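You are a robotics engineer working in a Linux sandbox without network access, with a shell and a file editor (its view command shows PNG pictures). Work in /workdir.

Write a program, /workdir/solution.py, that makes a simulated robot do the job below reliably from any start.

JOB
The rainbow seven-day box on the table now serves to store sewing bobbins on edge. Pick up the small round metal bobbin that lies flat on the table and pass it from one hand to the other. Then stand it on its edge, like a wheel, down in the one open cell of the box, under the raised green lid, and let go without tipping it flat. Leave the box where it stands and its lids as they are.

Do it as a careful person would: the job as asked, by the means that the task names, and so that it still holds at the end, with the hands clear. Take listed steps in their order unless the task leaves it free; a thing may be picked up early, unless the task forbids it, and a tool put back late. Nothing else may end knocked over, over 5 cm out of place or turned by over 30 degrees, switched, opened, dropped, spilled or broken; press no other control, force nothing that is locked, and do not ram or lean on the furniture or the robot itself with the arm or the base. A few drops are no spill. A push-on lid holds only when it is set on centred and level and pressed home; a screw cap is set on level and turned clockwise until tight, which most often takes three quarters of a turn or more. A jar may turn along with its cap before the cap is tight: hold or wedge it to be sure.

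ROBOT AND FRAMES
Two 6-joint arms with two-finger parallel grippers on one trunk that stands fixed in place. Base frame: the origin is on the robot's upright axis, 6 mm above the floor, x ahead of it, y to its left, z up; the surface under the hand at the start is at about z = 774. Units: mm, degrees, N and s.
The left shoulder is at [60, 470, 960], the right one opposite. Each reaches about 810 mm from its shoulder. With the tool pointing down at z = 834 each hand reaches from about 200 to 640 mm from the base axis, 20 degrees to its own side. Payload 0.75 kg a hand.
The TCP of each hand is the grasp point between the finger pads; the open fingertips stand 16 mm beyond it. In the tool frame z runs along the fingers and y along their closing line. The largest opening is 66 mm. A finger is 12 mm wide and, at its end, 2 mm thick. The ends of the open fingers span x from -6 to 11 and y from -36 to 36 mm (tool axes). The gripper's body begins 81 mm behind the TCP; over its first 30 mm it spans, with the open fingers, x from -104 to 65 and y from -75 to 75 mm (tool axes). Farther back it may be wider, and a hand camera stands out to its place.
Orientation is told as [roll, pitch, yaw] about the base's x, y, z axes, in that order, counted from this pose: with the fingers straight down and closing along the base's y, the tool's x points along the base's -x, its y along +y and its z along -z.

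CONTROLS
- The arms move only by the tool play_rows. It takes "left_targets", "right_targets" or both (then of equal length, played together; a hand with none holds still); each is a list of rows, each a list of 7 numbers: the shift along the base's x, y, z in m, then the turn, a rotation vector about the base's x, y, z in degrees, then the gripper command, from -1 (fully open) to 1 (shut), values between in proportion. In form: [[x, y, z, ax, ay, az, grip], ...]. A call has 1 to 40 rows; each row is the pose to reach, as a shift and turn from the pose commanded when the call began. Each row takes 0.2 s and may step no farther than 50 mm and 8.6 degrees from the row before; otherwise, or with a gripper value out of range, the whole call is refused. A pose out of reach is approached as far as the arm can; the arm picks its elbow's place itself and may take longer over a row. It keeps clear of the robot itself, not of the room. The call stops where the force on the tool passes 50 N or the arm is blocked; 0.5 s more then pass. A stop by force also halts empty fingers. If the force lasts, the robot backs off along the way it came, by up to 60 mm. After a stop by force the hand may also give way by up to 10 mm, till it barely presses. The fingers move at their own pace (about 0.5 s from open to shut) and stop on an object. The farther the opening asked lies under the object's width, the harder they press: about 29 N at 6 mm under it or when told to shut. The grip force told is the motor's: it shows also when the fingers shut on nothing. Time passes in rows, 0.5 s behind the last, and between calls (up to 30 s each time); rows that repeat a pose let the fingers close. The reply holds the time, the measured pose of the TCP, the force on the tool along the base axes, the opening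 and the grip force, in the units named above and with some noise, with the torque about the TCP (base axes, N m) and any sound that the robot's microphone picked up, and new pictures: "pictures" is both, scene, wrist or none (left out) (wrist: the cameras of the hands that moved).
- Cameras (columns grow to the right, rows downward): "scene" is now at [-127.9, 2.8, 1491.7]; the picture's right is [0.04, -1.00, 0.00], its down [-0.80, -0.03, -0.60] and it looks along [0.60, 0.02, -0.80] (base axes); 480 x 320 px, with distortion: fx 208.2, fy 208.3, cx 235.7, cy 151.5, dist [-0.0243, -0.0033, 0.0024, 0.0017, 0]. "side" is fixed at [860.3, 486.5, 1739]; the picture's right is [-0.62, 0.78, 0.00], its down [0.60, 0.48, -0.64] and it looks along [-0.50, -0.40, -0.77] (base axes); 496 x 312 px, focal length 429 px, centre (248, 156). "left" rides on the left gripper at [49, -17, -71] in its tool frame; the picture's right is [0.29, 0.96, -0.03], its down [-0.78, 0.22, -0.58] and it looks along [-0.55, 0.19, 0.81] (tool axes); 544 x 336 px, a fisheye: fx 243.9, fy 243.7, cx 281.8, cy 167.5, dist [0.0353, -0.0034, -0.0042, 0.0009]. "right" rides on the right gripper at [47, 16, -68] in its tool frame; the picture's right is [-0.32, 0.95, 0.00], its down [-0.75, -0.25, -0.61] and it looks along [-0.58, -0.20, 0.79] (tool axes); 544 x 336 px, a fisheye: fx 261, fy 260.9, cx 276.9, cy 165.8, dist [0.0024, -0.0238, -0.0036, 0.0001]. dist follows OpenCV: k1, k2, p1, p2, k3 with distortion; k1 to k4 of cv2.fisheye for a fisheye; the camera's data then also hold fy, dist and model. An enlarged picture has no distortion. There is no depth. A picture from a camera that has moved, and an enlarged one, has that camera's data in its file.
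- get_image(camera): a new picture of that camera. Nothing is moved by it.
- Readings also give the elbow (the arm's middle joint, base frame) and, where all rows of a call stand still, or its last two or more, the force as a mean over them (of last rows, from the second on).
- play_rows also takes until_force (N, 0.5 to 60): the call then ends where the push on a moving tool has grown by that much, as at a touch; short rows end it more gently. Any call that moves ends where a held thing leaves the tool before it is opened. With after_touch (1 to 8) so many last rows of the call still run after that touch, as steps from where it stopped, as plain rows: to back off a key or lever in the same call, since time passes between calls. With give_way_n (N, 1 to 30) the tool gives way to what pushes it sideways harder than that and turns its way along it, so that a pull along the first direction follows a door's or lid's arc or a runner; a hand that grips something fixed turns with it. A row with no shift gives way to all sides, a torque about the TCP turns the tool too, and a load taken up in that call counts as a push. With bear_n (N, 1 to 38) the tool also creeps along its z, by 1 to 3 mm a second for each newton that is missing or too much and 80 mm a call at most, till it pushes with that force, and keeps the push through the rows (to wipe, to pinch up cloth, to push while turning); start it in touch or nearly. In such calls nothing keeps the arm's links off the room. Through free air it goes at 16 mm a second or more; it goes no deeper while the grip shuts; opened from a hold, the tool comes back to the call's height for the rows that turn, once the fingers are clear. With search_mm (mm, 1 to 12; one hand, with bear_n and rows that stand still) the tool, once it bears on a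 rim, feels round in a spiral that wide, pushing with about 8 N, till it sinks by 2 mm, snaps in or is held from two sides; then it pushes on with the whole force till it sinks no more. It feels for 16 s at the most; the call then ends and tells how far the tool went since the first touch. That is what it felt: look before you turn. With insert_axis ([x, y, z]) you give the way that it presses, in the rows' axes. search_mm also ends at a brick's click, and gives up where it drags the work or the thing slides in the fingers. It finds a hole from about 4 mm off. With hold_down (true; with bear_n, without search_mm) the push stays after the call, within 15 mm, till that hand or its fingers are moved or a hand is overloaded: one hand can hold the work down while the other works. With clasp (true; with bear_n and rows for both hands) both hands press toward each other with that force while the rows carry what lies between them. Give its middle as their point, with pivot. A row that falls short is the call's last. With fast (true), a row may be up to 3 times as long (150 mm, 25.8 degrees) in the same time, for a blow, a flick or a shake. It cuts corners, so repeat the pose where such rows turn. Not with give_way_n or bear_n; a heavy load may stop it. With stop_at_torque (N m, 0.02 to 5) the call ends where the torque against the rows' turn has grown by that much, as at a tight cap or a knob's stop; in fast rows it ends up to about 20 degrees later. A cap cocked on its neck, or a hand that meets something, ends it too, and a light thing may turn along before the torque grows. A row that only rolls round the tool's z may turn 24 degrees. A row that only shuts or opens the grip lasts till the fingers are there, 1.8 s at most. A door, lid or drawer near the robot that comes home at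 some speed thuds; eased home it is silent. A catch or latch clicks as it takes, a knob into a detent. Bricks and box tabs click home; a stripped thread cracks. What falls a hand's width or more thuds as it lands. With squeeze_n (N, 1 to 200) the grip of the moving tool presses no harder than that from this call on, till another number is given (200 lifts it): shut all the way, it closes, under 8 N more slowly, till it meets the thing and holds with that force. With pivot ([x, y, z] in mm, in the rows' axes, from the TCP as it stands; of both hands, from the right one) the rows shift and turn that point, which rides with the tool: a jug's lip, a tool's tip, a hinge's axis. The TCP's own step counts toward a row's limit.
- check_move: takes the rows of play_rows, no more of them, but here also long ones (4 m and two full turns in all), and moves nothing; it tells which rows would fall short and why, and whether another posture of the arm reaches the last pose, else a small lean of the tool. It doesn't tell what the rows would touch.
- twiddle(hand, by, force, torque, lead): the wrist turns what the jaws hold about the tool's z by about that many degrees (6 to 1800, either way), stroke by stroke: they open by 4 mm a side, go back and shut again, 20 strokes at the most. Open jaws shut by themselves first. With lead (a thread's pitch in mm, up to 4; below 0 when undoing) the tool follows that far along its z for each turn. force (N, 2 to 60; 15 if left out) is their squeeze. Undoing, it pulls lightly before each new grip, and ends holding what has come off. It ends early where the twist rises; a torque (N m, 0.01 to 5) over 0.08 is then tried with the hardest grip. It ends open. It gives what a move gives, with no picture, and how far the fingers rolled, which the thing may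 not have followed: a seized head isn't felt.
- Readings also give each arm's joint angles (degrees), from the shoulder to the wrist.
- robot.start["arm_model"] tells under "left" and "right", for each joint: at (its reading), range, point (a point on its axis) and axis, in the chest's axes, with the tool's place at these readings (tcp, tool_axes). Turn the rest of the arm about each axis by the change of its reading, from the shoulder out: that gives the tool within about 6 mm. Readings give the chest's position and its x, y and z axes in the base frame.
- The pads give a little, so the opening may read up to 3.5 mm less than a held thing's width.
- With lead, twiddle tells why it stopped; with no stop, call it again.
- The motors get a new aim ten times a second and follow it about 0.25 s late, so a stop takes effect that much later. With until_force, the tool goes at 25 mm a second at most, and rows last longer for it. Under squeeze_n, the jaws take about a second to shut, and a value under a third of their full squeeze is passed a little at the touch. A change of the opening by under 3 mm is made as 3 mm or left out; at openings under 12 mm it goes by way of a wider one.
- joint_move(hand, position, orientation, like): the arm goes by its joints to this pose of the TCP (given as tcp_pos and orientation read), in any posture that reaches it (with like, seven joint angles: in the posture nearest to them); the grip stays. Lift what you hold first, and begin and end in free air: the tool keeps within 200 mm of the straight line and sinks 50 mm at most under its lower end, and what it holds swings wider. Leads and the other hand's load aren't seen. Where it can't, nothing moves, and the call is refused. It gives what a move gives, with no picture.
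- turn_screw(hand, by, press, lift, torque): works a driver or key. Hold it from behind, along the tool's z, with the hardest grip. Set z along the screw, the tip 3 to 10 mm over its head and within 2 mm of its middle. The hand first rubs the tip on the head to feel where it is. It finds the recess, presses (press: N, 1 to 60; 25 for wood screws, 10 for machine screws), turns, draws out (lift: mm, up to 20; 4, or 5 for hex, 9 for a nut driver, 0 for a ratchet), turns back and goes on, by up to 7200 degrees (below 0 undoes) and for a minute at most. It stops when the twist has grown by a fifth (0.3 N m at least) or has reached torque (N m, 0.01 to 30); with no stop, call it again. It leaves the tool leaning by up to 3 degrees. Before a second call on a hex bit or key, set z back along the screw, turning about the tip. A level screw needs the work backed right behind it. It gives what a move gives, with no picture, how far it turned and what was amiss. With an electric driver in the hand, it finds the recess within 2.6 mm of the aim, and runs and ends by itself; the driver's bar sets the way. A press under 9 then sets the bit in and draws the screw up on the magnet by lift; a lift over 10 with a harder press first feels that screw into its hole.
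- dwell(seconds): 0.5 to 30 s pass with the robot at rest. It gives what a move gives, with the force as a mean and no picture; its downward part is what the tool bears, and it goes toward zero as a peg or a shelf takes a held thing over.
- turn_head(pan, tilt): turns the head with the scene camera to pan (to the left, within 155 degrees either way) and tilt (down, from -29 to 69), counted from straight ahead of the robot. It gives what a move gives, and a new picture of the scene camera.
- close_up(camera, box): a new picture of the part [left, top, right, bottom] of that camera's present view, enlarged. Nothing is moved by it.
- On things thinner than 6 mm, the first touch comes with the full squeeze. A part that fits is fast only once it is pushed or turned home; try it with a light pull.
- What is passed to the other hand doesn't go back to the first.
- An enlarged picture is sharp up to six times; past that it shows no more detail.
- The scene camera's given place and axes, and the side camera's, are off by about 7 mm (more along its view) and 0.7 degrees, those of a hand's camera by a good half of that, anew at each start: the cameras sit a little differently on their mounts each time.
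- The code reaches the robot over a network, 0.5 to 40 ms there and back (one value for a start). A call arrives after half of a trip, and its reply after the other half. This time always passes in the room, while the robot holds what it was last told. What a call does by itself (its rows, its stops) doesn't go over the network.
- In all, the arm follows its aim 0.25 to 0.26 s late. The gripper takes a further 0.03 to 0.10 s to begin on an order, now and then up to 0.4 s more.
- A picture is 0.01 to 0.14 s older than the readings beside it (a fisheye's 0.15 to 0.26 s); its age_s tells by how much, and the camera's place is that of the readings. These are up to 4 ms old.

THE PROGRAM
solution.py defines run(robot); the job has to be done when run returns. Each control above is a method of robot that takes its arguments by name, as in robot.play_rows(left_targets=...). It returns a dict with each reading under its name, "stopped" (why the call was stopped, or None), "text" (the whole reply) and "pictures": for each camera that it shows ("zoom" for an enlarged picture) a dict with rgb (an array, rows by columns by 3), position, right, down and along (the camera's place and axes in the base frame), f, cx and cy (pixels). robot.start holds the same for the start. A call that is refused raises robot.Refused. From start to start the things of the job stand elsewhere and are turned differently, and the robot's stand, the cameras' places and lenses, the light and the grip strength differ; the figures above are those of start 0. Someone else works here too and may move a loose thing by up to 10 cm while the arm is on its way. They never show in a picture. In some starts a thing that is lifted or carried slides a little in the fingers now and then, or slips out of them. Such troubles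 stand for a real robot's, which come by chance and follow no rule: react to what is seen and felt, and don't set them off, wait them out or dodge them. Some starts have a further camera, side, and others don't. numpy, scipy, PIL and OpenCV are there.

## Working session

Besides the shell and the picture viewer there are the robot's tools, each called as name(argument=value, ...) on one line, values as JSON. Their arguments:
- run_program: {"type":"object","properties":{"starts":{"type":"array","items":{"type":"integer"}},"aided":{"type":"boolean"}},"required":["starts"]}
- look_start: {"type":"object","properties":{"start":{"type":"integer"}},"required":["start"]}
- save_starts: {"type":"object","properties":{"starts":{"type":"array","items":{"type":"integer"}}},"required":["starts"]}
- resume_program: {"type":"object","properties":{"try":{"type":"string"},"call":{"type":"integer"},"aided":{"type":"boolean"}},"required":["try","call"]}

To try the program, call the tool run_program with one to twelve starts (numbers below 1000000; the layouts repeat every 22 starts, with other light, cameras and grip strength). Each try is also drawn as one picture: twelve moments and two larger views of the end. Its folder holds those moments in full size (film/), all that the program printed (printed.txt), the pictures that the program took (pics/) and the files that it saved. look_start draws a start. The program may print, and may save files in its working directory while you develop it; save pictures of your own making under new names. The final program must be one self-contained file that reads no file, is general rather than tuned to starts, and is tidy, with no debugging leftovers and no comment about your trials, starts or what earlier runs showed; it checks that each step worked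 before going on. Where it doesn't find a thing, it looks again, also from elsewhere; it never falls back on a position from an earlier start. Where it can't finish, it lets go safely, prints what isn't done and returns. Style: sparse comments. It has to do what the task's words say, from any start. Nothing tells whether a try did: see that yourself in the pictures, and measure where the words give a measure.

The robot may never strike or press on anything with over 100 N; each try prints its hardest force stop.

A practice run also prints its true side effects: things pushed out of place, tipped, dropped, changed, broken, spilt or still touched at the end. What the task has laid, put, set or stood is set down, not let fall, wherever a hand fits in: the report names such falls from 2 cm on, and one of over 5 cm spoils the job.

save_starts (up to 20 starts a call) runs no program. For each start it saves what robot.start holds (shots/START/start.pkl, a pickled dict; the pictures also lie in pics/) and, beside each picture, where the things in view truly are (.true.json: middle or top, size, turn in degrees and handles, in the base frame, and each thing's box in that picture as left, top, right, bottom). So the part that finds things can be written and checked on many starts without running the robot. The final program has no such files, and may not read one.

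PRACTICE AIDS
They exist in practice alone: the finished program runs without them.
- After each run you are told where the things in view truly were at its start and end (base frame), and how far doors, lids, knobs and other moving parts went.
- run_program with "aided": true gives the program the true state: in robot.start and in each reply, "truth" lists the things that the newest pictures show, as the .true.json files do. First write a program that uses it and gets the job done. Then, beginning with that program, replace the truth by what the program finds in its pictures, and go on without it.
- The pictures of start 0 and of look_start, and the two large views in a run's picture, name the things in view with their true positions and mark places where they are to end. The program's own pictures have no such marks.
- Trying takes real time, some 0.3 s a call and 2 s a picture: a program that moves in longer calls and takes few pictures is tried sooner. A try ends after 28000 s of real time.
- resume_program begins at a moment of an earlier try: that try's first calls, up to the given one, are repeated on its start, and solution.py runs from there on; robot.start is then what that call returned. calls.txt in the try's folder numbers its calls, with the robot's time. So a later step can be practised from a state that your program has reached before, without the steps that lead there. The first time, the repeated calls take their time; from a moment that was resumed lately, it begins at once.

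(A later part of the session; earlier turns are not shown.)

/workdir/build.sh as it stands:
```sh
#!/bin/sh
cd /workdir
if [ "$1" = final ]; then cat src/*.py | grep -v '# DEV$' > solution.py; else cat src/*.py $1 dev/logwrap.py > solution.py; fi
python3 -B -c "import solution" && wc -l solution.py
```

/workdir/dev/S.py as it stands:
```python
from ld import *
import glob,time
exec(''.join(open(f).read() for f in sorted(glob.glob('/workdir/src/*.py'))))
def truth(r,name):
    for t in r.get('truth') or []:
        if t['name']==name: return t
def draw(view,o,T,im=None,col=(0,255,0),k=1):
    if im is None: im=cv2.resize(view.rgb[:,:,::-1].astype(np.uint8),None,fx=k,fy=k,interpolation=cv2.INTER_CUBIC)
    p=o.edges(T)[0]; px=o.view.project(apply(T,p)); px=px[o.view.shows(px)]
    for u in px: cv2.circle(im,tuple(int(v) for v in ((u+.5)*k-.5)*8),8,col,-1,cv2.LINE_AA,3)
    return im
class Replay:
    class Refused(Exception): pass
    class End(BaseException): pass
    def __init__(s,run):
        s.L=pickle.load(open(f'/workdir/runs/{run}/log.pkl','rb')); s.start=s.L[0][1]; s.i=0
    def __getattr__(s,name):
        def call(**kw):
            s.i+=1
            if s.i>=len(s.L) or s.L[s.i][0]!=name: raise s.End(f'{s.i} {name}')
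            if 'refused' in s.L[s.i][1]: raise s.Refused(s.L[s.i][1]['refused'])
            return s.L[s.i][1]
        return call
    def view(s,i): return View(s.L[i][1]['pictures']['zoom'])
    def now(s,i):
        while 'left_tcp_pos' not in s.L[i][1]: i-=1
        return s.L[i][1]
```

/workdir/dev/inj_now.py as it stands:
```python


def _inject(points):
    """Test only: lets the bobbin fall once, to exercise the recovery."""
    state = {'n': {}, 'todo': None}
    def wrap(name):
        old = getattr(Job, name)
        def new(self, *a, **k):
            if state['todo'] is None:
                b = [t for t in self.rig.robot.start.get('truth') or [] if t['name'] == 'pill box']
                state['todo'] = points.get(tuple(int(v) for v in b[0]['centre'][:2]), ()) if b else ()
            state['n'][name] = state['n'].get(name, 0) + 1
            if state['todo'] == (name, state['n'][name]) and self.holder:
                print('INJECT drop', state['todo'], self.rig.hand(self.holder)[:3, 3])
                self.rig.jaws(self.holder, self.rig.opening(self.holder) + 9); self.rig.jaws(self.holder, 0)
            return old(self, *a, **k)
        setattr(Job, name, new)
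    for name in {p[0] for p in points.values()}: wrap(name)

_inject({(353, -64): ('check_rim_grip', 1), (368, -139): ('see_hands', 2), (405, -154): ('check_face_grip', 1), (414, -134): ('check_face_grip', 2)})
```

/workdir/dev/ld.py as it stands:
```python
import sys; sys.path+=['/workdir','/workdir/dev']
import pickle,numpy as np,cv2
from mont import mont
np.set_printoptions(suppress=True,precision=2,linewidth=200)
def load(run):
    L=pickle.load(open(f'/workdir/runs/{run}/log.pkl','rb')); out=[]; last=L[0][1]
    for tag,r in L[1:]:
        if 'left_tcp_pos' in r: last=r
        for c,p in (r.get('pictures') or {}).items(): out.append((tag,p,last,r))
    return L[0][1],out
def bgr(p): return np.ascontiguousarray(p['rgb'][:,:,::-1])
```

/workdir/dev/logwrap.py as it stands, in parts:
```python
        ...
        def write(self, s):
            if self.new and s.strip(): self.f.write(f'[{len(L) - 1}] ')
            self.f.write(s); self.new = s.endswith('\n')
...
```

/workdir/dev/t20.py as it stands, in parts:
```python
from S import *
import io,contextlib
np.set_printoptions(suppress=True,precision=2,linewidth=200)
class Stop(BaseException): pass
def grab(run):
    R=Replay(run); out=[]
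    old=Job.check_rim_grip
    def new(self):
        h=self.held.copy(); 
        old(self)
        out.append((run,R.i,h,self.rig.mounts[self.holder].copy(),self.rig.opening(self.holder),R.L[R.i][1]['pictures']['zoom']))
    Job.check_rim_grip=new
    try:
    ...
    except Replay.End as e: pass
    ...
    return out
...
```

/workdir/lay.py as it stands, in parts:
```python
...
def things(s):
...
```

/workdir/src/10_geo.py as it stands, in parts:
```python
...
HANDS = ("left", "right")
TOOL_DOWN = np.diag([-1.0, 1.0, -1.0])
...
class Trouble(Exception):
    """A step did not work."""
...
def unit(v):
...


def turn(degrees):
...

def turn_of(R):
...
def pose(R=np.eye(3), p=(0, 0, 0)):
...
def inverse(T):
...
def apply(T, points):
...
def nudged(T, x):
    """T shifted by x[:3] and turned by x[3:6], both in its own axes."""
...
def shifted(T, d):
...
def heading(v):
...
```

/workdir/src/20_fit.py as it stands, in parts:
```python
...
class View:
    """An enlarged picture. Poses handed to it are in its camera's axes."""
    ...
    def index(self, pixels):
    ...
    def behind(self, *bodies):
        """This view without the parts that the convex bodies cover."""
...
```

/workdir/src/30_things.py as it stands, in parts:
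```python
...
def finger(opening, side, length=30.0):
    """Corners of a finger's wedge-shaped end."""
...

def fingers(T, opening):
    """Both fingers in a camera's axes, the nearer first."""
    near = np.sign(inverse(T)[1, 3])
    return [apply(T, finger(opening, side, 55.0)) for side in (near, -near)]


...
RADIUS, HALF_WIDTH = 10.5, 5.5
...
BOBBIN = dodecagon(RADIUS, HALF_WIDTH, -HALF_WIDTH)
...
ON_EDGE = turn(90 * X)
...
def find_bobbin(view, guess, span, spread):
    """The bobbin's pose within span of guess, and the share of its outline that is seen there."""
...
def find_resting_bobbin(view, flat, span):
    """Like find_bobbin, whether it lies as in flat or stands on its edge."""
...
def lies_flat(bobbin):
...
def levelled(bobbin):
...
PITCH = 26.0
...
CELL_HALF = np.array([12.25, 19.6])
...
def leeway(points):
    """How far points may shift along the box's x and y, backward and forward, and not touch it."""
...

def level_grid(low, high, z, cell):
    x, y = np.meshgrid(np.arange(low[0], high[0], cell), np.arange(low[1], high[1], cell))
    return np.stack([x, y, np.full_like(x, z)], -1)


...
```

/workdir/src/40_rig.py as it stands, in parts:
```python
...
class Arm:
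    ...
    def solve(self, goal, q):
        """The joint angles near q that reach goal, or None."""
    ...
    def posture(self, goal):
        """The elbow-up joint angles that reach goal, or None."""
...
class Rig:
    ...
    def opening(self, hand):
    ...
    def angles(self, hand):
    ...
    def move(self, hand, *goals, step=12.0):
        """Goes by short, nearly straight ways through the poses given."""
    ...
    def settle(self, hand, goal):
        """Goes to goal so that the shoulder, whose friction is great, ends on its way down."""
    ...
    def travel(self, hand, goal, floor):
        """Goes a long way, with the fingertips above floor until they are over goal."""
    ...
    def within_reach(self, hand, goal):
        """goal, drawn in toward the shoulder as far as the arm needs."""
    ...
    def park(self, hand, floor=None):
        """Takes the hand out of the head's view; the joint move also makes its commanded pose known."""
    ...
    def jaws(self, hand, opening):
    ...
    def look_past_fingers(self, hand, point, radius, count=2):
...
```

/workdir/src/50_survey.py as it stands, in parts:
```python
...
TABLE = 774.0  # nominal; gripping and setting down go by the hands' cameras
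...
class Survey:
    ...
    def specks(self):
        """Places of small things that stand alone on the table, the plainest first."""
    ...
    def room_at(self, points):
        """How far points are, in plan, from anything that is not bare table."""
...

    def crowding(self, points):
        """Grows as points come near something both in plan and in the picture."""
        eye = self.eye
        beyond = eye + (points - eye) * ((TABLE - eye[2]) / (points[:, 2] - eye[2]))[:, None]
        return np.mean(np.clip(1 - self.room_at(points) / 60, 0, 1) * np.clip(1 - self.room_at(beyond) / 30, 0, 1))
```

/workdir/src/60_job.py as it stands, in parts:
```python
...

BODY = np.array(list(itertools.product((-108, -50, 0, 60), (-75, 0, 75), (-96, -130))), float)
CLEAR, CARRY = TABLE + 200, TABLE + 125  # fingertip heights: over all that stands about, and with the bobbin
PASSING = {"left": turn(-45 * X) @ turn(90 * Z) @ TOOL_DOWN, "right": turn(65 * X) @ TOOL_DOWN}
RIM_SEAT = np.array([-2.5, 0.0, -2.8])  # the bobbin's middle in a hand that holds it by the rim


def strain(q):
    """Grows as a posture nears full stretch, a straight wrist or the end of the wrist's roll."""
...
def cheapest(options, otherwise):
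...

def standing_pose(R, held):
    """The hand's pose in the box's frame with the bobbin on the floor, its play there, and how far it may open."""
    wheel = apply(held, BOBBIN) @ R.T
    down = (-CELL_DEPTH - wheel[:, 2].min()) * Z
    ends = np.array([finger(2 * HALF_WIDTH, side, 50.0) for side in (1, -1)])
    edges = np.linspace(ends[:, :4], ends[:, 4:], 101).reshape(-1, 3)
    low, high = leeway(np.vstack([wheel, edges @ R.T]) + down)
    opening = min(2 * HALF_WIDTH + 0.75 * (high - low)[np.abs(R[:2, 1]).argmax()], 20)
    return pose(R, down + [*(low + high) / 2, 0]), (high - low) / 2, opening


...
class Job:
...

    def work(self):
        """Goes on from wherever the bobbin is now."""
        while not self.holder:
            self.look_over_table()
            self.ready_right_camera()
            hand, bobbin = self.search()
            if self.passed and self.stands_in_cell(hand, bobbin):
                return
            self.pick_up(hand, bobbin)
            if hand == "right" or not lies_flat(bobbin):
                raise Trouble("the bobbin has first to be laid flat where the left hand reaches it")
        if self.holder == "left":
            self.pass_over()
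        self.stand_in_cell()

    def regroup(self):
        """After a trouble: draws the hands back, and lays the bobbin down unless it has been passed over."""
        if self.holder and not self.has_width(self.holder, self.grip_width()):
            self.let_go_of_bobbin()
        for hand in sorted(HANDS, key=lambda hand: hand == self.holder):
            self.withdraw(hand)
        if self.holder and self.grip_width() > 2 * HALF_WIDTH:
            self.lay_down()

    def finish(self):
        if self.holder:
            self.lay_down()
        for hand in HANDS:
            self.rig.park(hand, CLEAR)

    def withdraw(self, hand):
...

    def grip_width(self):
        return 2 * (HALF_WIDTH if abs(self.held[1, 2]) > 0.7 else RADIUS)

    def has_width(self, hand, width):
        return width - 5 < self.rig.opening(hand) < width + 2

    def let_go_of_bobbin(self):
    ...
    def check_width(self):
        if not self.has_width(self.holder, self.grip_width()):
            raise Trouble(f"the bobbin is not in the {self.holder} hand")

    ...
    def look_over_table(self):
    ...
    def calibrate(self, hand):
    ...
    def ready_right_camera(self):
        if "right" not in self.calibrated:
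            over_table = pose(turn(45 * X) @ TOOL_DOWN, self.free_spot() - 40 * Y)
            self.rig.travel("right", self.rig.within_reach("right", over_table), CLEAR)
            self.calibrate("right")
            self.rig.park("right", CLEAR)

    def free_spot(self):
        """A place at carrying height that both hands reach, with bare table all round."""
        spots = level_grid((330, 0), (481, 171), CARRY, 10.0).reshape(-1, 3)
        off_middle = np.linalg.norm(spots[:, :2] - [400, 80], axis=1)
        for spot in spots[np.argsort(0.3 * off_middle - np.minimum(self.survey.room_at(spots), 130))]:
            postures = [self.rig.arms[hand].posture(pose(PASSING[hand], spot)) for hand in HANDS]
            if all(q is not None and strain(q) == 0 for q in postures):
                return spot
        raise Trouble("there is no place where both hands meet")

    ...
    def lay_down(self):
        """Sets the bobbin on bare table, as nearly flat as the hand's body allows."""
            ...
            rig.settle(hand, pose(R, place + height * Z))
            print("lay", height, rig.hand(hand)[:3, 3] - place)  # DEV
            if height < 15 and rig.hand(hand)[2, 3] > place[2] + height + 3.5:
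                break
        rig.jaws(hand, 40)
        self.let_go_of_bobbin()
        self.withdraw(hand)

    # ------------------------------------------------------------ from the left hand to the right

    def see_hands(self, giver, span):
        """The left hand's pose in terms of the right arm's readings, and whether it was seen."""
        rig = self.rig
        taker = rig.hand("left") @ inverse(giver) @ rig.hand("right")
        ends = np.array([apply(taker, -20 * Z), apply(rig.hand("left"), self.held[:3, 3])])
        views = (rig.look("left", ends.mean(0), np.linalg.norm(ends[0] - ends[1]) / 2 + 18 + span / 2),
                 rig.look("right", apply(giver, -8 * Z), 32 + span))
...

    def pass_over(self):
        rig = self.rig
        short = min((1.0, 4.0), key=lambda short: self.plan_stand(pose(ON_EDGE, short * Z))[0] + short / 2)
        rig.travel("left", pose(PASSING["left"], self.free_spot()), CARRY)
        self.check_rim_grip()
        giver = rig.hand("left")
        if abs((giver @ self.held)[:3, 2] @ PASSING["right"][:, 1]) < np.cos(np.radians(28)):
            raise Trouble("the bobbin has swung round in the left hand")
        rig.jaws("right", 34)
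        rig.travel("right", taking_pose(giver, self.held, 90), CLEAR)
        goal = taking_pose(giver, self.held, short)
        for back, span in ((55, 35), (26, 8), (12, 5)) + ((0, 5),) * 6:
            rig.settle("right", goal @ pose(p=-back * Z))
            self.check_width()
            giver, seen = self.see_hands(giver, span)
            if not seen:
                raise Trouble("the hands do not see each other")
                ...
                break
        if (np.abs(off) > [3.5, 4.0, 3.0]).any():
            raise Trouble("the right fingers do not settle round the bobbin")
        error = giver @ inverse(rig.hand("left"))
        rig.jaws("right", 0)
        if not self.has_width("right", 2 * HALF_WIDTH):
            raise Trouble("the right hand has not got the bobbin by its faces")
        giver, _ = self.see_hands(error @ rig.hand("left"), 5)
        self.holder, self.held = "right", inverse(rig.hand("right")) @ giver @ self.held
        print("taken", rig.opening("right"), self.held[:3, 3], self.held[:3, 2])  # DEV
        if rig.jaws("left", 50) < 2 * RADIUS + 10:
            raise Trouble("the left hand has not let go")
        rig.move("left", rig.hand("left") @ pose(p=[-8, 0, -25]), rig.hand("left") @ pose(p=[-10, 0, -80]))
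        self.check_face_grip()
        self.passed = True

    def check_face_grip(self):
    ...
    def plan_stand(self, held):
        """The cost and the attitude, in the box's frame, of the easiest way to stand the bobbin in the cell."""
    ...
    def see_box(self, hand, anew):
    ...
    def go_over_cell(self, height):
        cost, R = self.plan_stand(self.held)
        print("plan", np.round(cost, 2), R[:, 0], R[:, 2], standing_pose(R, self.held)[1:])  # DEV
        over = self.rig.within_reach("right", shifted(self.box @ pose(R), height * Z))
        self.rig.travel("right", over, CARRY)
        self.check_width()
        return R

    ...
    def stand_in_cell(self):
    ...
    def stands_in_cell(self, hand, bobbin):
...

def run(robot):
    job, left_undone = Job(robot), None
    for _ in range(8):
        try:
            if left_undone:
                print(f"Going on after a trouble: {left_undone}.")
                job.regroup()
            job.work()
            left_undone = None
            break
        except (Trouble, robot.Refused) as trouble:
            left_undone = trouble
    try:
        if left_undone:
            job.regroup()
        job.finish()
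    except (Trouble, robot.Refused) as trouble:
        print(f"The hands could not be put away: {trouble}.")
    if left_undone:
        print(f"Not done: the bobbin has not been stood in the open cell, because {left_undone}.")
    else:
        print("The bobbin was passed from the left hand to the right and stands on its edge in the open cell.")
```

```bash
cd /workdir/dev && cp inj_now.py inj_012.py && cat > t21.py <<'E'
import S
from t20 import *
exec(open('inj_012.py').read(),S.__dict__)
res=pickle.load(open('rim.pkl','rb'))+grab(sys.argv[1])
pickle.dump(res,open('rim.pkl','wb')); print(len(res))
E
for s in 13 15 16 17; do python3 t21.py 012_start$s; done
cat > t22.py <<'E'
from S import *
np.set_printoptions(suppress=True,precision=2,linewidth=200)
for run,i,h,m,op,pic in pickle.load(open('rim.pkl','rb')):
    view=View(pic).behind(*fingers(m,op)); o=[]
    for swing in (0,-25,25,-50,50):
        T,sh=find_bobbin(view,m@pose(turn(swing*Y)@h[:3,:3],h[:3,3]),8,[5,5,3,6,6,20])
        T=inverse(m)@T
        o.append(f'{turn_of(T[:3,:3]@h[:3,:3].T)[1]:4.0f}:{sh:.2f}')
    print(run,i,*o)
E
python3 t22.py
```

```text
22
27
34
36
011_start45 31   -0:0.93  -20:0.90   34:0.27  -52:0.33   40:0.27
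011_start45 33    5:0.95  -23:0.73   20:0.42  -48:0.38   51:0.31
011_start47 31   -2:0.86  -11:0.93   19:0.28  -40:0.30   34:0.27
011_start47 33    2:0.95  -22:0.77   32:0.22  -49:0.27   52:0.30
011_start48 31   -1:0.98  -17:0.91   22:0.34  -49:0.38   50:0.28
011_start48 33    1:0.93  -12:0.94   20:0.44  -41:0.29   37:0.37
011_start49 33    4:0.92  -23:0.75   23:0.37  -47:0.34   50:0.26
011_start49 35   -2:0.94  -21:0.90   21:0.25  -42:0.38   50:0.25
011_start50 31    2:0.93  -25:0.88   24:0.40  -53:0.25   49:0.19
011_start50 33   -7:0.97  -29:0.74   14:0.46  -39:0.33   44:0.20
011_start52 31    0:0.90   -1:0.85   22:0.38  -51:0.27   45:0.25
011_start52 35   -1:0.93   -3:0.88   20:0.36  -44:0.33   38:0.27
011_start54 47   -0:0.91   -6:0.86   27:0.31  -53:0.30   49:0.24
011_start54 51    0:0.89  -24:0.72   20:0.39  -47:0.29   48:0.21
011_start55 31   -2:0.92   -3:0.92   14:0.48  -51:0.36   47:0.19
011_start55 35    1:0.93   -2:0.89   25:0.34  -55:0.33   50:0.30
011_start56 31    5:0.91  -20:0.73   24:0.42  -50:0.29   38:0.34
011_start56 35    4:0.77  -27:0.72   26:0.42  -48:0.29   48:0.21
011_start58 31    1:0.94  -24:0.81   23:0.18  -43:0.30   51:0.26
011_start58 35   -1:0.93  -16:0.94   33:0.24  -50:0.44   49:0.23
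012_start13 70    4:0.91  -21:0.85   21:0.48  -49:0.34   45:0.31
012_start13 74    0:0.95  -32:0.82   15:0.45  -47:0.31   41:0.20
012_start15 33    0:0.94  -25:0.93   31:0.28  -46:0.33   51:0.18
012_start15 35    0:0.96  -22:0.90   18:0.48  -45:0.36   42:0.23
012_start15 75   -3:0.88  -17:0.75   15:0.52  -38:0.51   54:0.24
012_start15 105   -1:0.94  -30:0.85   25:0.25  -47:0.34   48:0.20
012_start15 107    2:0.98  -32:0.75   20:0.46  -34:0.75   43:0.28
012_start16 32    0:0.96  -27:0.80   28:0.17  -49:0.26   46:0.25
012_start16 36   -2:0.89  -17:0.84   26:0.22  -45:0.16   49:0.26
012_start16 83    3:0.91  -25:0.57   13:0.66  -42:0.34   58:0.30
012_start16 113    1:0.90  -29:0.78   20:0.40  -45:0.26   44:0.33
012_start16 115   -5:0.55  -37:0.64   18:0.37  -42:0.34   47:0.27
012_start16 144    2:0.92  -29:0.73   20:0.41  -51:0.27   42:0.25
012_start16 146   -4:0.73  -34:0.68   25:0.37  -48:0.43   45:0.32
012_start17 47   -1:0.95  -19:0.88   31:0.35  -52:0.30   43:0.27
012_start17 51    0:0.92  -25:0.74   27:0.31  -35:0.38   48:0.29
```

```bash
cd /workdir && cp -r src keep/src_v2 && python3 - <<'E'
import re
def sub(f,a,b):
    s=open(f).read(); assert s.count(a)==1,(f,a,s.count(a)); open(f,'w').write(s.replace(a,b))
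def between(f,a,b,new):
    s=open(f).read(); i=s.index(a); j=s.index(b,i); open(f,'w').write(s[:i]+new+s[j:])
J='src/60_job.py'
sub('src/30_things.py','''def level_grid(''','''def meets_box(points, aside, above):
    """Whether any of the points comes so near to the box or its raised lid."""
    x, y, z = points.T
    case = (np.abs(x) < 3.5 * PITCH + 1 + aside) & (np.abs(y) < 23 + aside) & (z < above)
    lid = (np.abs(x) < 12 + aside) & (np.abs(y - 33) < 14 + aside) & (z < 37 + above)
    return (case | lid).any()


def level_grid(''')
sub('src/30_things.py','''def fingers(T, opening):''','''def finger_edges(opening):
    corners = np.array([finger(opening, side, 50.0) for side in (1, -1)])
    return np.linspace(corners[:, :4], corners[:, 4:], 101).reshape(-1, 3)


def fingers(T, opening):''')
sub('src/50_survey.py','''    def crowding(''','''    def roomy_spots(self, middle, half):
        """Places round middle, those with bare table all about them first."""
        offsets = level_grid(-np.array(half), np.array(half) + 1, 0.0, 10.0).reshape(-1, 3)
        room = np.minimum(self.room_at(middle + offsets), 110)
        return middle + offsets[np.argsort(0.3 * np.linalg.norm(offsets, axis=1) - room)]

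    def crowding(''')
sub(J,'''BODY = np.array(list(itertools.product((-108, -50, 0, 60), (-75, 0, 75), (-96, -130))), float)''',
'''BODY = np.array(list(itertools.product(range(-108, 61, 28), range(-75, 76, 30), (-96, -130))), float)''')
sub(J,'''    ends = np.array([finger(2 * HALF_WIDTH, side, 50.0) for side in (1, -1)])
    edges = np.linspace(ends[:, :4], ends[:, 4:], 101).reshape(-1, 3)
    low, high = leeway(np.vstack([wheel, edges @ R.T]) + down)''','''    low, high = leeway(np.vstack([wheel, finger_edges(2 * HALF_WIDTH) @ R.T]) + down)''')
sub(J,'''def standing_pose(R, held):''','''def by_faces(held):
    return abs(held[1, 2]) > 0.7


def grip_width(held):
    return 2 * (HALF_WIDTH if by_faces(held) else RADIUS)


def standing_pose(R, held):''')
between(J,'    def work(self):','    def finish(self):','''    def work(self):
        """Goes on from wherever the bobbin is now."""
        if not self.holder:
            self.look_over_table()
            self.ready_right_camera()
            hand, bobbin = self.search()
            if self.passed and self.stands_in_cell(bobbin):
                return
            self.pick_up(hand, bobbin)
            if not (by_faces(self.held) or hand == "left" and lies_flat(bobbin)):
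                raise Trouble("the bobbin has to be set down for a better grip")
        if not self.passed:
            self.pass_over()
        self.stand_in_cell()

    def regroup(self):
        """After a trouble: draws the hands back, and sets the bobbin down unless it is held by its faces."""
        if self.holder and not self.has_width(self.holder, grip_width(self.held)):
            self.let_go_of_bobbin()
        for hand in sorted(HANDS, key=lambda hand: hand == self.holder):
            self.withdraw(hand)
        if self.holder and not by_faces(self.held):
            self.set_down()

''')
sub(J,'''        if self.holder:
            self.lay_down()''','''        if self.holder:
            self.set_down()''')
between(J,'    def grip_width(self):','    def has_width(','')
sub(J,'''        if not self.has_width(self.holder, self.grip_width()):''','''        if not self.has_width(self.holder, grip_width(self.held)):''')
sub(J,'self.free_spot() - 40 * Y','self.meeting_place() - 40 * Y')
sub(J,'pose(PASSING["left"], self.free_spot())','pose(PASSING["left"], self.meeting_place())')
between(J,'    def free_spot(self):','    # ------------------------------------------------------------ from the left hand','''    def meeting_place(self):
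        for spot in self.survey.roomy_spots([390, 60, CARRY], (70, 90)):
            postures = [self.rig.arms[hand].posture(pose(PASSING[hand], spot)) for hand in HANDS]
            if all(q is not None and strain(q) == 0 for q in postures):
                return spot
        raise Trouble("there is no place where both hands meet")

    def search(self):
        """The bobbin's pose, and the hand that is to take it. Once passed, it is the right hand's alone."""
        rig, surveyed = self.rig, self.box
        places = [(place, 45) for place in self.survey.specks()]
        print("specks", [(p, self.survey.score[tuple(((p - self.survey.grid[0, 0])[1::-1] / 2.5).astype(int))]) for p, _ in places])  # DEV
        likely = [(place, 120) for place in (self.last_place, surveyed[:3, 3] - 10 * Z) if place is not None]
        for place, span in places[:1] + likely + places[1:]:
            for hand in ("right",) if self.passed else HANDS:
                options = self.attitudes(hand, place, range(0, 360, 10), (20, 25, 30))
                if not options:
                    continue
                R = cheapest(options)[1]
                rig.travel(hand, rig.within_reach(hand, pose(R, place - 190 * R[:, 2])), CLEAR)
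                self.calibrate(hand)
                rig.jaws(hand, 66)
                view, world = rig.look_past_fingers(hand, place, span + 25), rig.world(hand)
                T, share = find_resting_bobbin(view, world @ pose(p=place), span)
                print("search", hand, (inverse(world) @ T)[:3, 3], (inverse(world) @ T)[:3, 2], share)  # DEV
                bobbin, self.box = levelled(inverse(world) @ T), surveyed
                if share > 0.5:
                    if meets_box(apply(inverse(surveyed) @ bobbin, BOBBIN), 70, 70):
                        self.see_box(hand, anew=True)
                    if self.stands_in_cell(bobbin) or self.grips(hand, bobbin):
                        return hand, bobbin
                rig.park(hand, CLEAR)
        raise Trouble("the bobbin is nowhere to be seen where the fingers can get at it")

    # ------------------------------------------------------------ picking up and setting down

    def attitudes(self, hand, place, headings, leans):
        """Costs and attitudes that reach place; a positive lean raises the camera's side."""
        arm, options, roll = self.rig.arms[hand], [], self.rig.angles(hand)[5]
        outward = unit((place - arm.points[1]) * [1, 1, 0])
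        for yaw, lean in itertools.product(headings, leans):
            R = turn(yaw * Z) @ turn(-lean * Y) @ turn(180 * Z) @ TOOL_DOWN
            q = arm.posture(pose(R, place))
            if q is not None and q[2] > 28 and arm.solve(pose(R, place - 100 * R[:, 2]), q) is not None:
                cost = strain(q) + 30 * self.survey.crowding(apply(pose(R, place), BODY))
                options.append((cost - outward @ turn(yaw * Z)[:, 0] + abs(q[5] - roll) / 100 + abs(lean) / 8, R))
        return options

    def clears_box(self, T, opening):
        T = inverse(self.box) @ T
        return not meets_box(apply(T, finger_edges(opening)), 2, -1) and not meets_box(apply(T, BODY), 25, 15)

    def grips(self, hand, bobbin):
        """Costs and attitudes that close on two flats of the rim or, after the pass, rather on the faces."""
        if lies_flat(bobbin):
            headings, leans = heading(bobbin[:, 0]) + np.arange(0, 360, 30), (32,) if self.passed else (20, 25, 30)
        else:
            headings, leans = heading(bobbin[:, 2]) + np.arange(0, 360, 90 if self.passed else 180), (20, 25, 30)
        options = []
        for cost, R in self.attitudes(hand, bobbin[:3, 3], headings, leans):
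            held = R.T @ bobbin[:3, :3]
            if self.clears_box(pose(R, bobbin[:3, 3]), grip_width(held) + GAPE):
                options.append((cost - 20 * by_faces(held), R))
        return options

    def pick_up(self, hand, bobbin):
        rig = self.rig
        _, R = cheapest(self.grips(hand, bobbin), "the fingers cannot get at the bobbin")
        held = R.T @ bobbin[:3, :3]
        seat = self.face_seat() if by_faces(held) else RIM_SEAT
        rig.jaws(hand, grip_width(held) + GAPE)
        rig.travel(hand, pose(R, bobbin[:3, 3] - 80 * R[:, 2]), rig.hand(hand)[2, 3])
        for back in (None, 25) + (0,) * 5:
            if back is not None:
                rig.settle(hand, pose(R, bobbin[:3, 3] - R @ (seat + back * Z)))
            view, world = rig.look_past_fingers(hand, bobbin[:3, 3], 36), rig.world(hand)
            T, share = find_bobbin(view, world @ levelled(bobbin), 14, [10, 10, 10, 3, 3, 20])
            if share < 0.45:
                raise Trouble("the bobbin is no longer where it was seen")
            bobbin = inverse(world) @ T
            off = bobbin[:3, 3] - apply(rig.hand(hand), seat)
            print("bobbin", bobbin[:3, 3], np.round(share, 2), "off", off, np.round(rig.angles(hand)))  # DEV
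            if np.hypot(*off[:2]) < 2.5 and abs(off[2]) < 2.2:
                break
        if np.linalg.norm(off) > 5:
            raise Trouble("the fingers do not settle round the bobbin")
        if self.table is None:
            self.table = apply(levelled(bobbin), BOBBIN)[:, 2].min()
        self.holder, self.held = hand, clamped(inverse(rig.hand(hand)) @ bobbin)
        rig.jaws(hand, 0)
        self.check_width()
        T = rig.hand(hand)
        rig.move(hand, shifted(T, 15 * Z), T @ pose(p=-90 * Z))
        self.check_face_grip() if by_faces(held) else self.check_rim_grip()

    def check_rim_grip(self):
        rig, hand = self.rig, self.holder
        self.check_width()
        view = rig.look_past_fingers(hand, rig.hand(hand)[:3, 3], 30)
        for swing in (0, -25, 25, -50, 50):
            guess = pose(turn(swing * Y) @ self.held[:3, :3], self.held[:3, 3])
            T, share = find_bobbin(view, rig.mounts[hand] @ guess, 8, [5, 5, 3, 6, 6, 20])
            if share > (0.75 if swing else 0.5):
                self.held = inverse(rig.mounts[hand]) @ T
                break
        print("held", rig.opening(hand), self.held[:3, 3], self.held[:3, 2], share)  # DEV

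    def set_down(self):
        """Sets the bobbin on bare table: flat for the left hand or, after the pass, on its edge for the right."""
        rig, hand = self.rig, self.holder
        spot = self.survey.roomy_spots([350, -200, CARRY], (80, 200))[0] if self.passed else self.meeting_place()
        place, flat = np.r_[spot[:2], self.table], -1 if self.passed else 1
        _, R = cheapest([(cost - 30 * flat * abs(R[2] @ self.held[:3, 2]), R)
                         for cost, R in self.attitudes(hand, place, range(0, 360, 20), range(-42, 31, 6))
                         if self.clears_box(pose(R, place), 60)], "there is no place to set the bobbin down")
        place[2] -= (apply(self.held, BOBBIN) @ R[2]).min()
        rig.travel(hand, rig.within_reach(hand, pose(R, place + 40 * Z)), CARRY)
        for height in (15, 8, 4, 0, -4):
            rig.settle(hand, pose(R, place + height * Z))
            print("lay", height, rig.hand(hand)[:3, 3] - place, R[2] @ self.held[:3, 2], rig.now[hand + "_contact_force"])  # DEV
            if height < 15 and rig.hand(hand)[2, 3] > place[2] + height + 3.5:
                break
        rig.jaws(hand, 40)
        self.let_go_of_bobbin()
        self.withdraw(hand)

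''')
E
grep -n "short\|cheapest\|self.table\|stands_in_cell" src/60_job.py; cat dev/t4.py; cat dev/mkinj.py
```

```text
16:def cheapest(options, otherwise):
39:def taking_pose(giver, held, short):
40:    """Where the right hand has the bobbin's faces between its tips, so much short of the middle."""
45:    return pose(np.stack([np.cross(axis, along), axis, along], 1), bobbin[:3, 3] - short * along)
52:        self.table = TABLE
63:            if self.passed and self.stands_in_cell(bobbin):
100:        self.last_place = np.r_[self.rig.hand(self.holder)[:2, 3], self.table + HALF_WIDTH]
153:                R = cheapest(options)[1]
164:                    if self.stands_in_cell(bobbin) or self.grips(hand, bobbin):
202:        _, R = cheapest(self.grips(hand, bobbin), "the fingers cannot get at the bobbin")
221:        if self.table is None:
222:            self.table = apply(levelled(bobbin), BOBBIN)[:, 2].min()
246:        place, flat = np.r_[spot[:2], self.table], -1 if self.passed else 1
247:        _, R = cheapest([(cost - 30 * flat * abs(R[2] @ self.held[:3, 2]), R)
280:        short = min((1.0, 4.0), key=lambda short: self.plan_stand(pose(ON_EDGE, short * Z))[0] + short / 2)
288:        goal = taking_pose(giver, self.held, short)
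295:            better = taking_pose(giver, self.held, short)
298:            print(" off", off, short, np.round(rig.angles("right")))  # DEV
426:        if share < 0.4 or not self.stands_in_cell("right", inverse(world) @ T):
429:    def stands_in_cell(self, hand, bobbin):
from S import *
import os; os.chdir('/workdir')
from lay import things
class F: pass
for k in range(22):
    r=F(); r.start=pickle.load(open(f'shots/{k}/start.pkl','rb')); job=Job(r); c=things(k)['thursday cell of the pill box']
    box=pose(turn(c['yaw']*Z),np.array(c['top'])+23.4*Z); t0=time.time(); out=[]
    for short in (1.5,4):
        held=pose(ON_EDGE,short*Z); cost,R=job.plan_stand(box,held); T,play,op=standing_pose(R,held); q=job.rig.arms['right'].posture(box@T)
        out.append(f"{cost:4.1f} {'along ' if abs(R[0,1])>.7 else 'across'} z{R[:2,2].round(2)+0} play{play.round(1)} op{op:4.1f} el{q[2]:3.0f} roll{q[5]:4.0f}")
    print(k,' | '.join(out),round(time.time()-t0,1))
import sys,os; os.chdir('/workdir'); sys.path.append('.')
from lay import things
d={}
for a in sys.argv[1:]:
    s,n,k=a.split(':'); d[tuple(int(v) for v in things(int(s)%22)['pill box']['centre'][:2])]=(n,int(k))
open('dev/inj_now.py','w').write(open('dev/inject.py').read()+f'\n_inject({d})\n')
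```

```bash
cd /workdir && cat > dev/ed.py <<'E'
def sub(f,a,b):
    s=open(f).read(); assert s.count(a)==1,(f,a,s.count(a)); open(f,'w').write(s.replace(a,b))
def between(f,a,b,new):
    s=open(f).read(); i=s.index(a); j=s.index(b,i) if b else len(s); open(f,'w').write(s[:i]+new+s[j:])
J='/workdir/src/60_job.py'
E
python3 - <<'E'
exec(open('dev/ed.py').read())
sub(J,'''        if self.table is None:
            self.table = apply''','''        self.table = apply''')
sub(J,'def cheapest(options, otherwise):','def cheapest(options, otherwise="the hand does not reach there"):')
sub(J,'''holds it by the rim
''','''holds it by the rim
GAPE = 21.0  # how much wider than the bobbin the fingers open to take it
''')
sub(J,'''def standing_pose(R, held):''','''def clamped(held):
    """The bobbin's pose in the hand once the closing fingers have centred and squared it."""
    axis = held[:3, 2]
    square = unit(axis * ([0, 1, 0] if by_faces(held) else [1, 0, 1]))
    return pose(turn(np.degrees(np.cross(axis, square))) @ held[:3, :3], held[:3, 3] * [1, 0, 1])


def standing_pose(R, held):''')
sub(J,'seat = self.face_seat() if','seat = self.face_depth() * Z if')
sub(J,'''    def pass_over(self):
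        rig = self.rig
        short = min((1.0, 4.0), key=lambda short: self.plan_stand(pose(ON_EDGE, short * Z))[0] + short / 2)
''','''    def face_depth(self):
        """How far short of the bobbin's middle the right fingertips are to end, so that they fit in the cell."""
        return min((1.0, 4.0), key=lambda short: self.plan_stand(pose(ON_EDGE, short * Z))[0] + short / 2)

    def pass_over(self):
        rig, short = self.rig, self.face_depth()
''')
sub(J,'rig.jaws("right", 34)','rig.jaws("right", 2 * HALF_WIDTH + GAPE)')
sub(J,'''        self.holder, self.held = "right", inverse(rig.hand("right")) @ giver @ self.held
        print("taken", rig.opening("right"), self.held[:3, 3], self.held[:3, 2])  # DEV
        if rig.jaws("left", 50) < 2 * RADIUS + 10:
            raise Trouble("the left hand has not let go")
        rig.move("left", rig.hand("left") @ pose(p=[-8, 0, -25]), rig.hand("left") @ pose(p=[-10, 0, -80]))
        self.check_face_grip()
        self.passed = True
''','''        taken = inverse(rig.hand("right")) @ giver @ self.held
        print("taken", rig.opening("right"), taken[:3, 3], taken[:3, 2])  # DEV
        if rig.jaws("left", 50) < 2 * RADIUS + 10:
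            raise Trouble("the left hand has not let go")
        self.holder, self.held = "right", taken
        self.check_width()
        self.passed = True
        rig.move("left", rig.hand("left") @ pose(p=[-8, 0, -25]), rig.hand("left") @ pose(p=[-10, 0, -80]))
        self.check_face_grip()
''')
sub(J,'''        for height in (15, 8, 4, 0, -4):''','''        for height in range(15, -40, -3):''')
sub(J,'place[2] + height + 3.5','place[2] + height + 2.5')
between(J,'''        if share < 0.4 or not self.stands_in_cell("right"''','def run(','''        if share < 0.4 or not self.see_box("right", anew=True) or not self.stands_in_cell(inverse(world) @ T):
            raise Trouble("the bobbin is not seen standing in the cell")

    def stands_in_cell(self, bobbin):
        place = apply(inverse(self.box), bobbin[:3, 3])
        print("stands", place)  # DEV
        return not lies_flat(bobbin) and (np.abs(place[:2]) < CELL_HALF - 3).all() and place[2] < 0


''')
sub(J,'''        cost, R = self.plan_stand(self.held)
        print("plan", np.round(cost, 2), R''','''        _, R = self.plan_stand(self.held)
        print("plan", np.round(_, 2), R''')
sub(J,'for _ in range(8):','for _ in range(10):')
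sub(J,'''    job, left_undone = Job(robot), None
''','''    job, left_undone = Job(robot), None
    troubles = (Trouble, robot.Refused, ValueError, IndexError, cv2.error)
''')
s=open(J).read().replace('except (Trouble, robot.Refused) as trouble','except troubles as trouble'); open(J,'w').write(s)
E
cat > dev/t5.py <<'E'
from S import *
import os; os.chdir('/workdir')
from lay import things
np.set_printoptions(suppress=True,precision=0,linewidth=200)
for d in sorted(glob.glob('runs/01[12]_*')):
    R=Replay(d.split('/')[-1]); job=Job(R); job.look_over_table()
    sp=job.survey.roomy_spots([350,-200,CARRY],(80,200))[0]; mp=job.meeting_place()
    t0=time.time(); place=np.r_[sp[:2],TABLE]; ax=np.array([np.sin(np.radians(32)),0,-np.cos(np.radians(32))])
    o=[(c+30*abs(Rr[2]@ax),Rr) for c,Rr in job.attitudes('right',place,range(0,360,20),range(-42,31,6)) if job.clears_box(pose(Rr,place),60)]
    c,Rr=cheapest(o); q=job.rig.arms['right'].posture(pose(Rr,place))
    job.passed=True
    b=levelled(pose(Rr@turn(148*Y),place+10*Z)); g=job.grips('right',b)
    print(d[5:],'box',job.box[:2,3],'meet',mp[:2],int(job.survey.room_at(mp)),'spot',sp[:2],int(job.survey.room_at(sp)),'tilt %.0f cost %.1f'%(np.degrees(np.arcsin(Rr[2]@ax)),c),q,'face %.1f'%cheapest(g)[0],'reach meet',len(job.grips('right',pose(p=np.r_[mp[:2],TABLE+5]))),round(time.time()-t0,1))
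E
cd dev && python3 t5.py
```

```text
011_start45 box [502. -72.] meet [390.  60.] 107 spot [ 400. -240.] 105 tilt 16 cost 16.0 [  26.   53.   68.   17.   97. -158.] face -14.5 reach meet 2 0.6
011_start47 box [ 365. -168.] meet [390.  60.] 135 spot [400. -40.] 109 tilt 16 cost 14.6 [ 66.  62.  51. -40.  84. 116.] face 3.1 reach meet 4 0.5
011_start48 box [ 435. -182.] meet [390.  60.] 150 spot [ 310. -190.] 95 tilt 16 cost 17.5 [ 62.  44.  88. -25.  84. 152.] face -6.9 reach meet 2 0.5
011_start49 box [422. -92.] meet [380.  60.] 112 spot [ 290. -230.] 95 tilt 16 cost 17.4 [ 66.  34. 110. -35.  69. 149.] face -13.3 reach meet 2 0.6
011_start50 box [460. -98.] meet [390.  60.] 117 spot [ 350. -200.] 84 tilt 16 cost 20.0 [ 63.  35. 107. -48.  60. 136.] face -2.5 reach meet 2 0.5
011_start52 box [468. -32.] meet [380. 150.] 110 spot [ 370. -130.] 79 tilt 16 cost 18.6 [ 63.  51.  73. -35.  83. 135.] face -2.5 reach meet 0 0.6
011_start54 box [ 442. -115.] meet [420.  90.] 107 spot [ 350. -250.] 78 tilt 16 cost 21.4 [ 59.  30. 118. -54.  55. 140.] face -1.8 reach meet 1 0.5
011_start55 box [ 538. -208.] meet [400.  60.] 110 spot [ 410. -230.] 84 tilt 16 cost 19.7 [ 49.  47.  80. -31.  83. 142.] face -4.6 reach meet 4 0.5
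011_start56 box [488. -40.] meet [400. 110.] 107 spot [ 400. -190.] 71 tilt 16 cost 20.5 [ 56.  45.  85. -38.  75. 135.] face -0.0 reach meet 1 0.6
011_start58 box [538. -82.] meet [390.  70.] 110 spot [ 390. -200.] 112 tilt 16 cost 14.6 [ 53.  49.  76. -29.  86. 144.] face -13.7 reach meet 3 0.5
012_start13 box [352. -58.] meet [420. 140.] 110 spot [ 340. -230.] 80 tilt 22 cost 19.1 [ 54.  38.  97. -26.  74. 148.] face -12.9 reach meet 0 0.6
012_start15 box [ 352. -135.] meet [390.  60.] 150 spot [ 360. -220.] 55 tilt 22 cost 25.3 [  31.   44.   83.   17.   85. -156.] face 1.7 reach meet 1 0.6
012_start16 box [ 418. -158.] meet [390.  60.] 120 spot [ 340. -250.] 86 tilt 16 cost 24.6 [ 61.  29. 119. -53.  55. 142.] face -1.4 reach meet 2 0.6
012_start17 box [ 415. -135.] meet [390.  60.] 112 spot [ 340. -260.] 105 tilt 16 cost 17.7 [ 60.  28. 121. -54.  54. 142.] face -5.1 reach meet 2 0.6
```

```bash
cd /workdir && python3 - <<'E'
exec(open('dev/ed.py').read())
between(J,'''        if lies_flat(bobbin):
            headings, leans''','''        options = []
        for cost, R in self.attitudes''','''        if lies_flat(bobbin):
            headings = heading(bobbin[:, 0]) + np.arange(0, 360, 30)
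            leans = (32,) if self.passed else LEANS
        else:
            headings = heading(bobbin[:, 2]) + np.arange(0, 360, 90 if self.passed else 180)
            leans = (0, 10) + LEANS if self.passed else LEANS
''')
sub(J,'range(0, 360, 10), (20, 25, 30))','range(0, 360, 10), LEANS)')
sub(J,'cost - 20 * by_faces(held)','cost - 40 * by_faces(held)')
sub(J,'''GAPE = 21.0''','''LEANS = (20, 25, 30)
GAPE = 21.0''')
E
cd dev && python3 t5.py | cut -c1-200; cd ..; cat dev/inject.py | head -30
```

```text
011_start45 box [502. -72.] meet [390.  60.] 107 spot [ 400. -240.] 105 tilt 16 cost 16.0 [  26.   53.   68.   17.   97. -158.] face -37.9 reach meet 2 0.7
011_start47 box [ 365. -168.] meet [390.  60.] 135 spot [400. -40.] 109 tilt 16 cost 14.6 [ 66.  62.  51. -40.  84. 116.] face -38.9 reach meet 4 0.6
011_start48 box [ 435. -182.] meet [390.  60.] 150 spot [ 310. -190.] 95 tilt 16 cost 17.5 [ 62.  44.  88. -25.  84. 152.] face -32.1 reach meet 2 0.6
011_start49 box [422. -92.] meet [380.  60.] 112 spot [ 290. -230.] 95 tilt 16 cost 17.4 [ 66.  34. 110. -35.  69. 149.] face -35.8 reach meet 2 0.7
011_start50 box [460. -98.] meet [390.  60.] 117 spot [ 350. -200.] 84 tilt 16 cost 20.0 [ 63.  35. 107. -48.  60. 136.] face -31.4 reach meet 2 0.7
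011_start52 box [468. -32.] meet [380. 150.] 110 spot [ 370. -130.] 79 tilt 16 cost 18.6 [ 63.  51.  73. -35.  83. 135.] face -31.8 reach meet 0 0.7
011_start54 box [ 442. -115.] meet [420.  90.] 107 spot [ 350. -250.] 78 tilt 16 cost 21.4 [ 59.  30. 118. -54.  55. 140.] face -34.8 reach meet 1 0.7
011_start55 box [ 538. -208.] meet [400.  60.] 110 spot [ 410. -230.] 84 tilt 16 cost 19.7 [ 49.  47.  80. -31.  83. 142.] face -29.0 reach meet 4 0.6
011_start56 box [488. -40.] meet [400. 110.] 107 spot [ 400. -190.] 71 tilt 16 cost 20.5 [ 56.  45.  85. -38.  75. 135.] face -31.8 reach meet 1 0.7
011_start58 box [538. -82.] meet [390.  70.] 110 spot [ 390. -200.] 112 tilt 16 cost 14.6 [ 53.  49.  76. -29.  86. 144.] face -38.2 reach meet 3 0.6
012_start13 box [352. -58.] meet [420. 140.] 110 spot [ 340. -230.] 80 tilt 22 cost 19.1 [ 54.  38.  97. -26.  74. 148.] face -33.8 reach meet 0 0.6
012_start15 box [ 352. -135.] meet [390.  60.] 150 spot [ 360. -220.] 55 tilt 22 cost 25.3 [  31.   44.   83.   17.   85. -156.] face -28.2 reach meet 1 0.7
012_start16 box [ 418. -158.] meet [390.  60.] 120 spot [ 340. -250.] 86 tilt 16 cost 24.6 [ 61.  29. 119. -53.  55. 142.] face -31.1 reach meet 2 0.7
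012_start17 box [ 415. -135.] meet [390.  60.] 112 spot [ 340. -260.] 105 tilt 16 cost 17.7 [ 60.  28. 121. -54.  54. 142.] face -35.0 reach meet 2 0.7


def _inject(points):
    """Test only: lets the bobbin fall once, to exercise the recovery."""
    state = {'n': {}, 'todo': None}
    def wrap(name):
        old = getattr(Job, name)
        def new(self, *a, **k):
            if state['todo'] is None:
                b = [t for t in self.rig.robot.start.get('truth') or [] if t['name'] == 'pill box']
                state['todo'] = points.get(tuple(int(v) for v in b[0]['centre'][:2]), ()) if b else ()
            state['n'][name] = state['n'].get(name, 0) + 1
            if state['todo'] == (name, state['n'][name]) and self.holder:
                print('INJECT drop', state['todo'], self.rig.hand(self.holder)[:3, 3])
                self.rig.jaws(self.holder, self.rig.opening(self.holder) + 9); self.rig.jaws(self.holder, 0)
            return old(self, *a, **k)
        setattr(Job, name, new)
    for name in {p[0] for p in points.values()}: wrap(name)
```

```bash
cd /workdir && cat > dev/inject.py <<'E'


def _inject(points):
    """Test only: upsets the job once, to exercise the recovery."""
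    state = {'n': {}, 'todo': None}
    def upset(self, mode):
        rig, hand = self.rig, self.holder
        print('INJECT', mode, rig.hand(hand)[:3, 3])
        if mode == 'box':
            self.box = nudged(self.box, [60, -55, 0, 0, 0, 20]); return
        if mode == 'slide':
            down = rig.hand(hand)[2, :3] * [-1, 0, -1]
            self.held = pose(turn(18 * Y) @ self.held[:3, :3], self.held[:3, 3] - 3.5 * unit(down)); return
        if mode in ('flat', 'edge'):
            spot = self.survey.roomy_spots([330, -40, self.table + (32 if mode == 'flat' else 22)], (40, 60))[0]
            rig.park('left', CLEAR)
            rig.travel(hand, pose(turn((48 if mode == 'flat' else 0) * X) @ TOOL_DOWN, spot), CARRY)
        rig.jaws(hand, rig.opening(hand) + 14); rig.move(hand, rig.hand(hand) @ pose(p=-30 * Z * (mode != 'drop'))); rig.jaws(hand, 0)
    def wrap(name):
        old = getattr(Job, name)
        def new(self, *a, **k):
            if state['todo'] is None:
                b = [t for t in self.rig.robot.start.get('truth') or [] if t['name'] == 'pill box']
                state['todo'] = points[min(points, key=lambda p: np.linalg.norm(np.subtract(p, b[0]['centre'][:2])))] if b else ()
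            state['n'][name] = state['n'].get(name, 0) + 1
            for n, k_, mode in state['todo']:
                if (n, k_) == (name, state['n'][name]) and self.holder: upset(self, mode)
            return old(self, *a, **k)
        setattr(Job, name, new)
    for name in {q[0] for p in points.values() for q in p}: wrap(name)
E
cat > dev/mkinj.py <<'E'
import sys,os; os.chdir('/workdir'); sys.path.append('.')
from lay import things
d={}
for a in sys.argv[1:]:
    s,n,k,m=a.split(':'); d.setdefault(tuple(int(v) for v in things(int(s)%22)['pill box']['centre'][:2]),[]).append((n,int(k),m))
open('dev/inj_now.py','w').write(open('dev/inject.py').read()+f'\n_inject({d})\n')
E
python3 dev/mkinj.py 18:stand_in_cell:1:flat 20:stand_in_cell:1:edge 21:stand_in_cell:1:box 21:check_rim_grip:2:slide 21:check_face_grip:2:slide 7:lower_to:1:slide 7:see_hands:1:slide 16:check_face_grip:1:drop && ./build.sh dev/inj_now.py
```

```text
1355 solution.py
```

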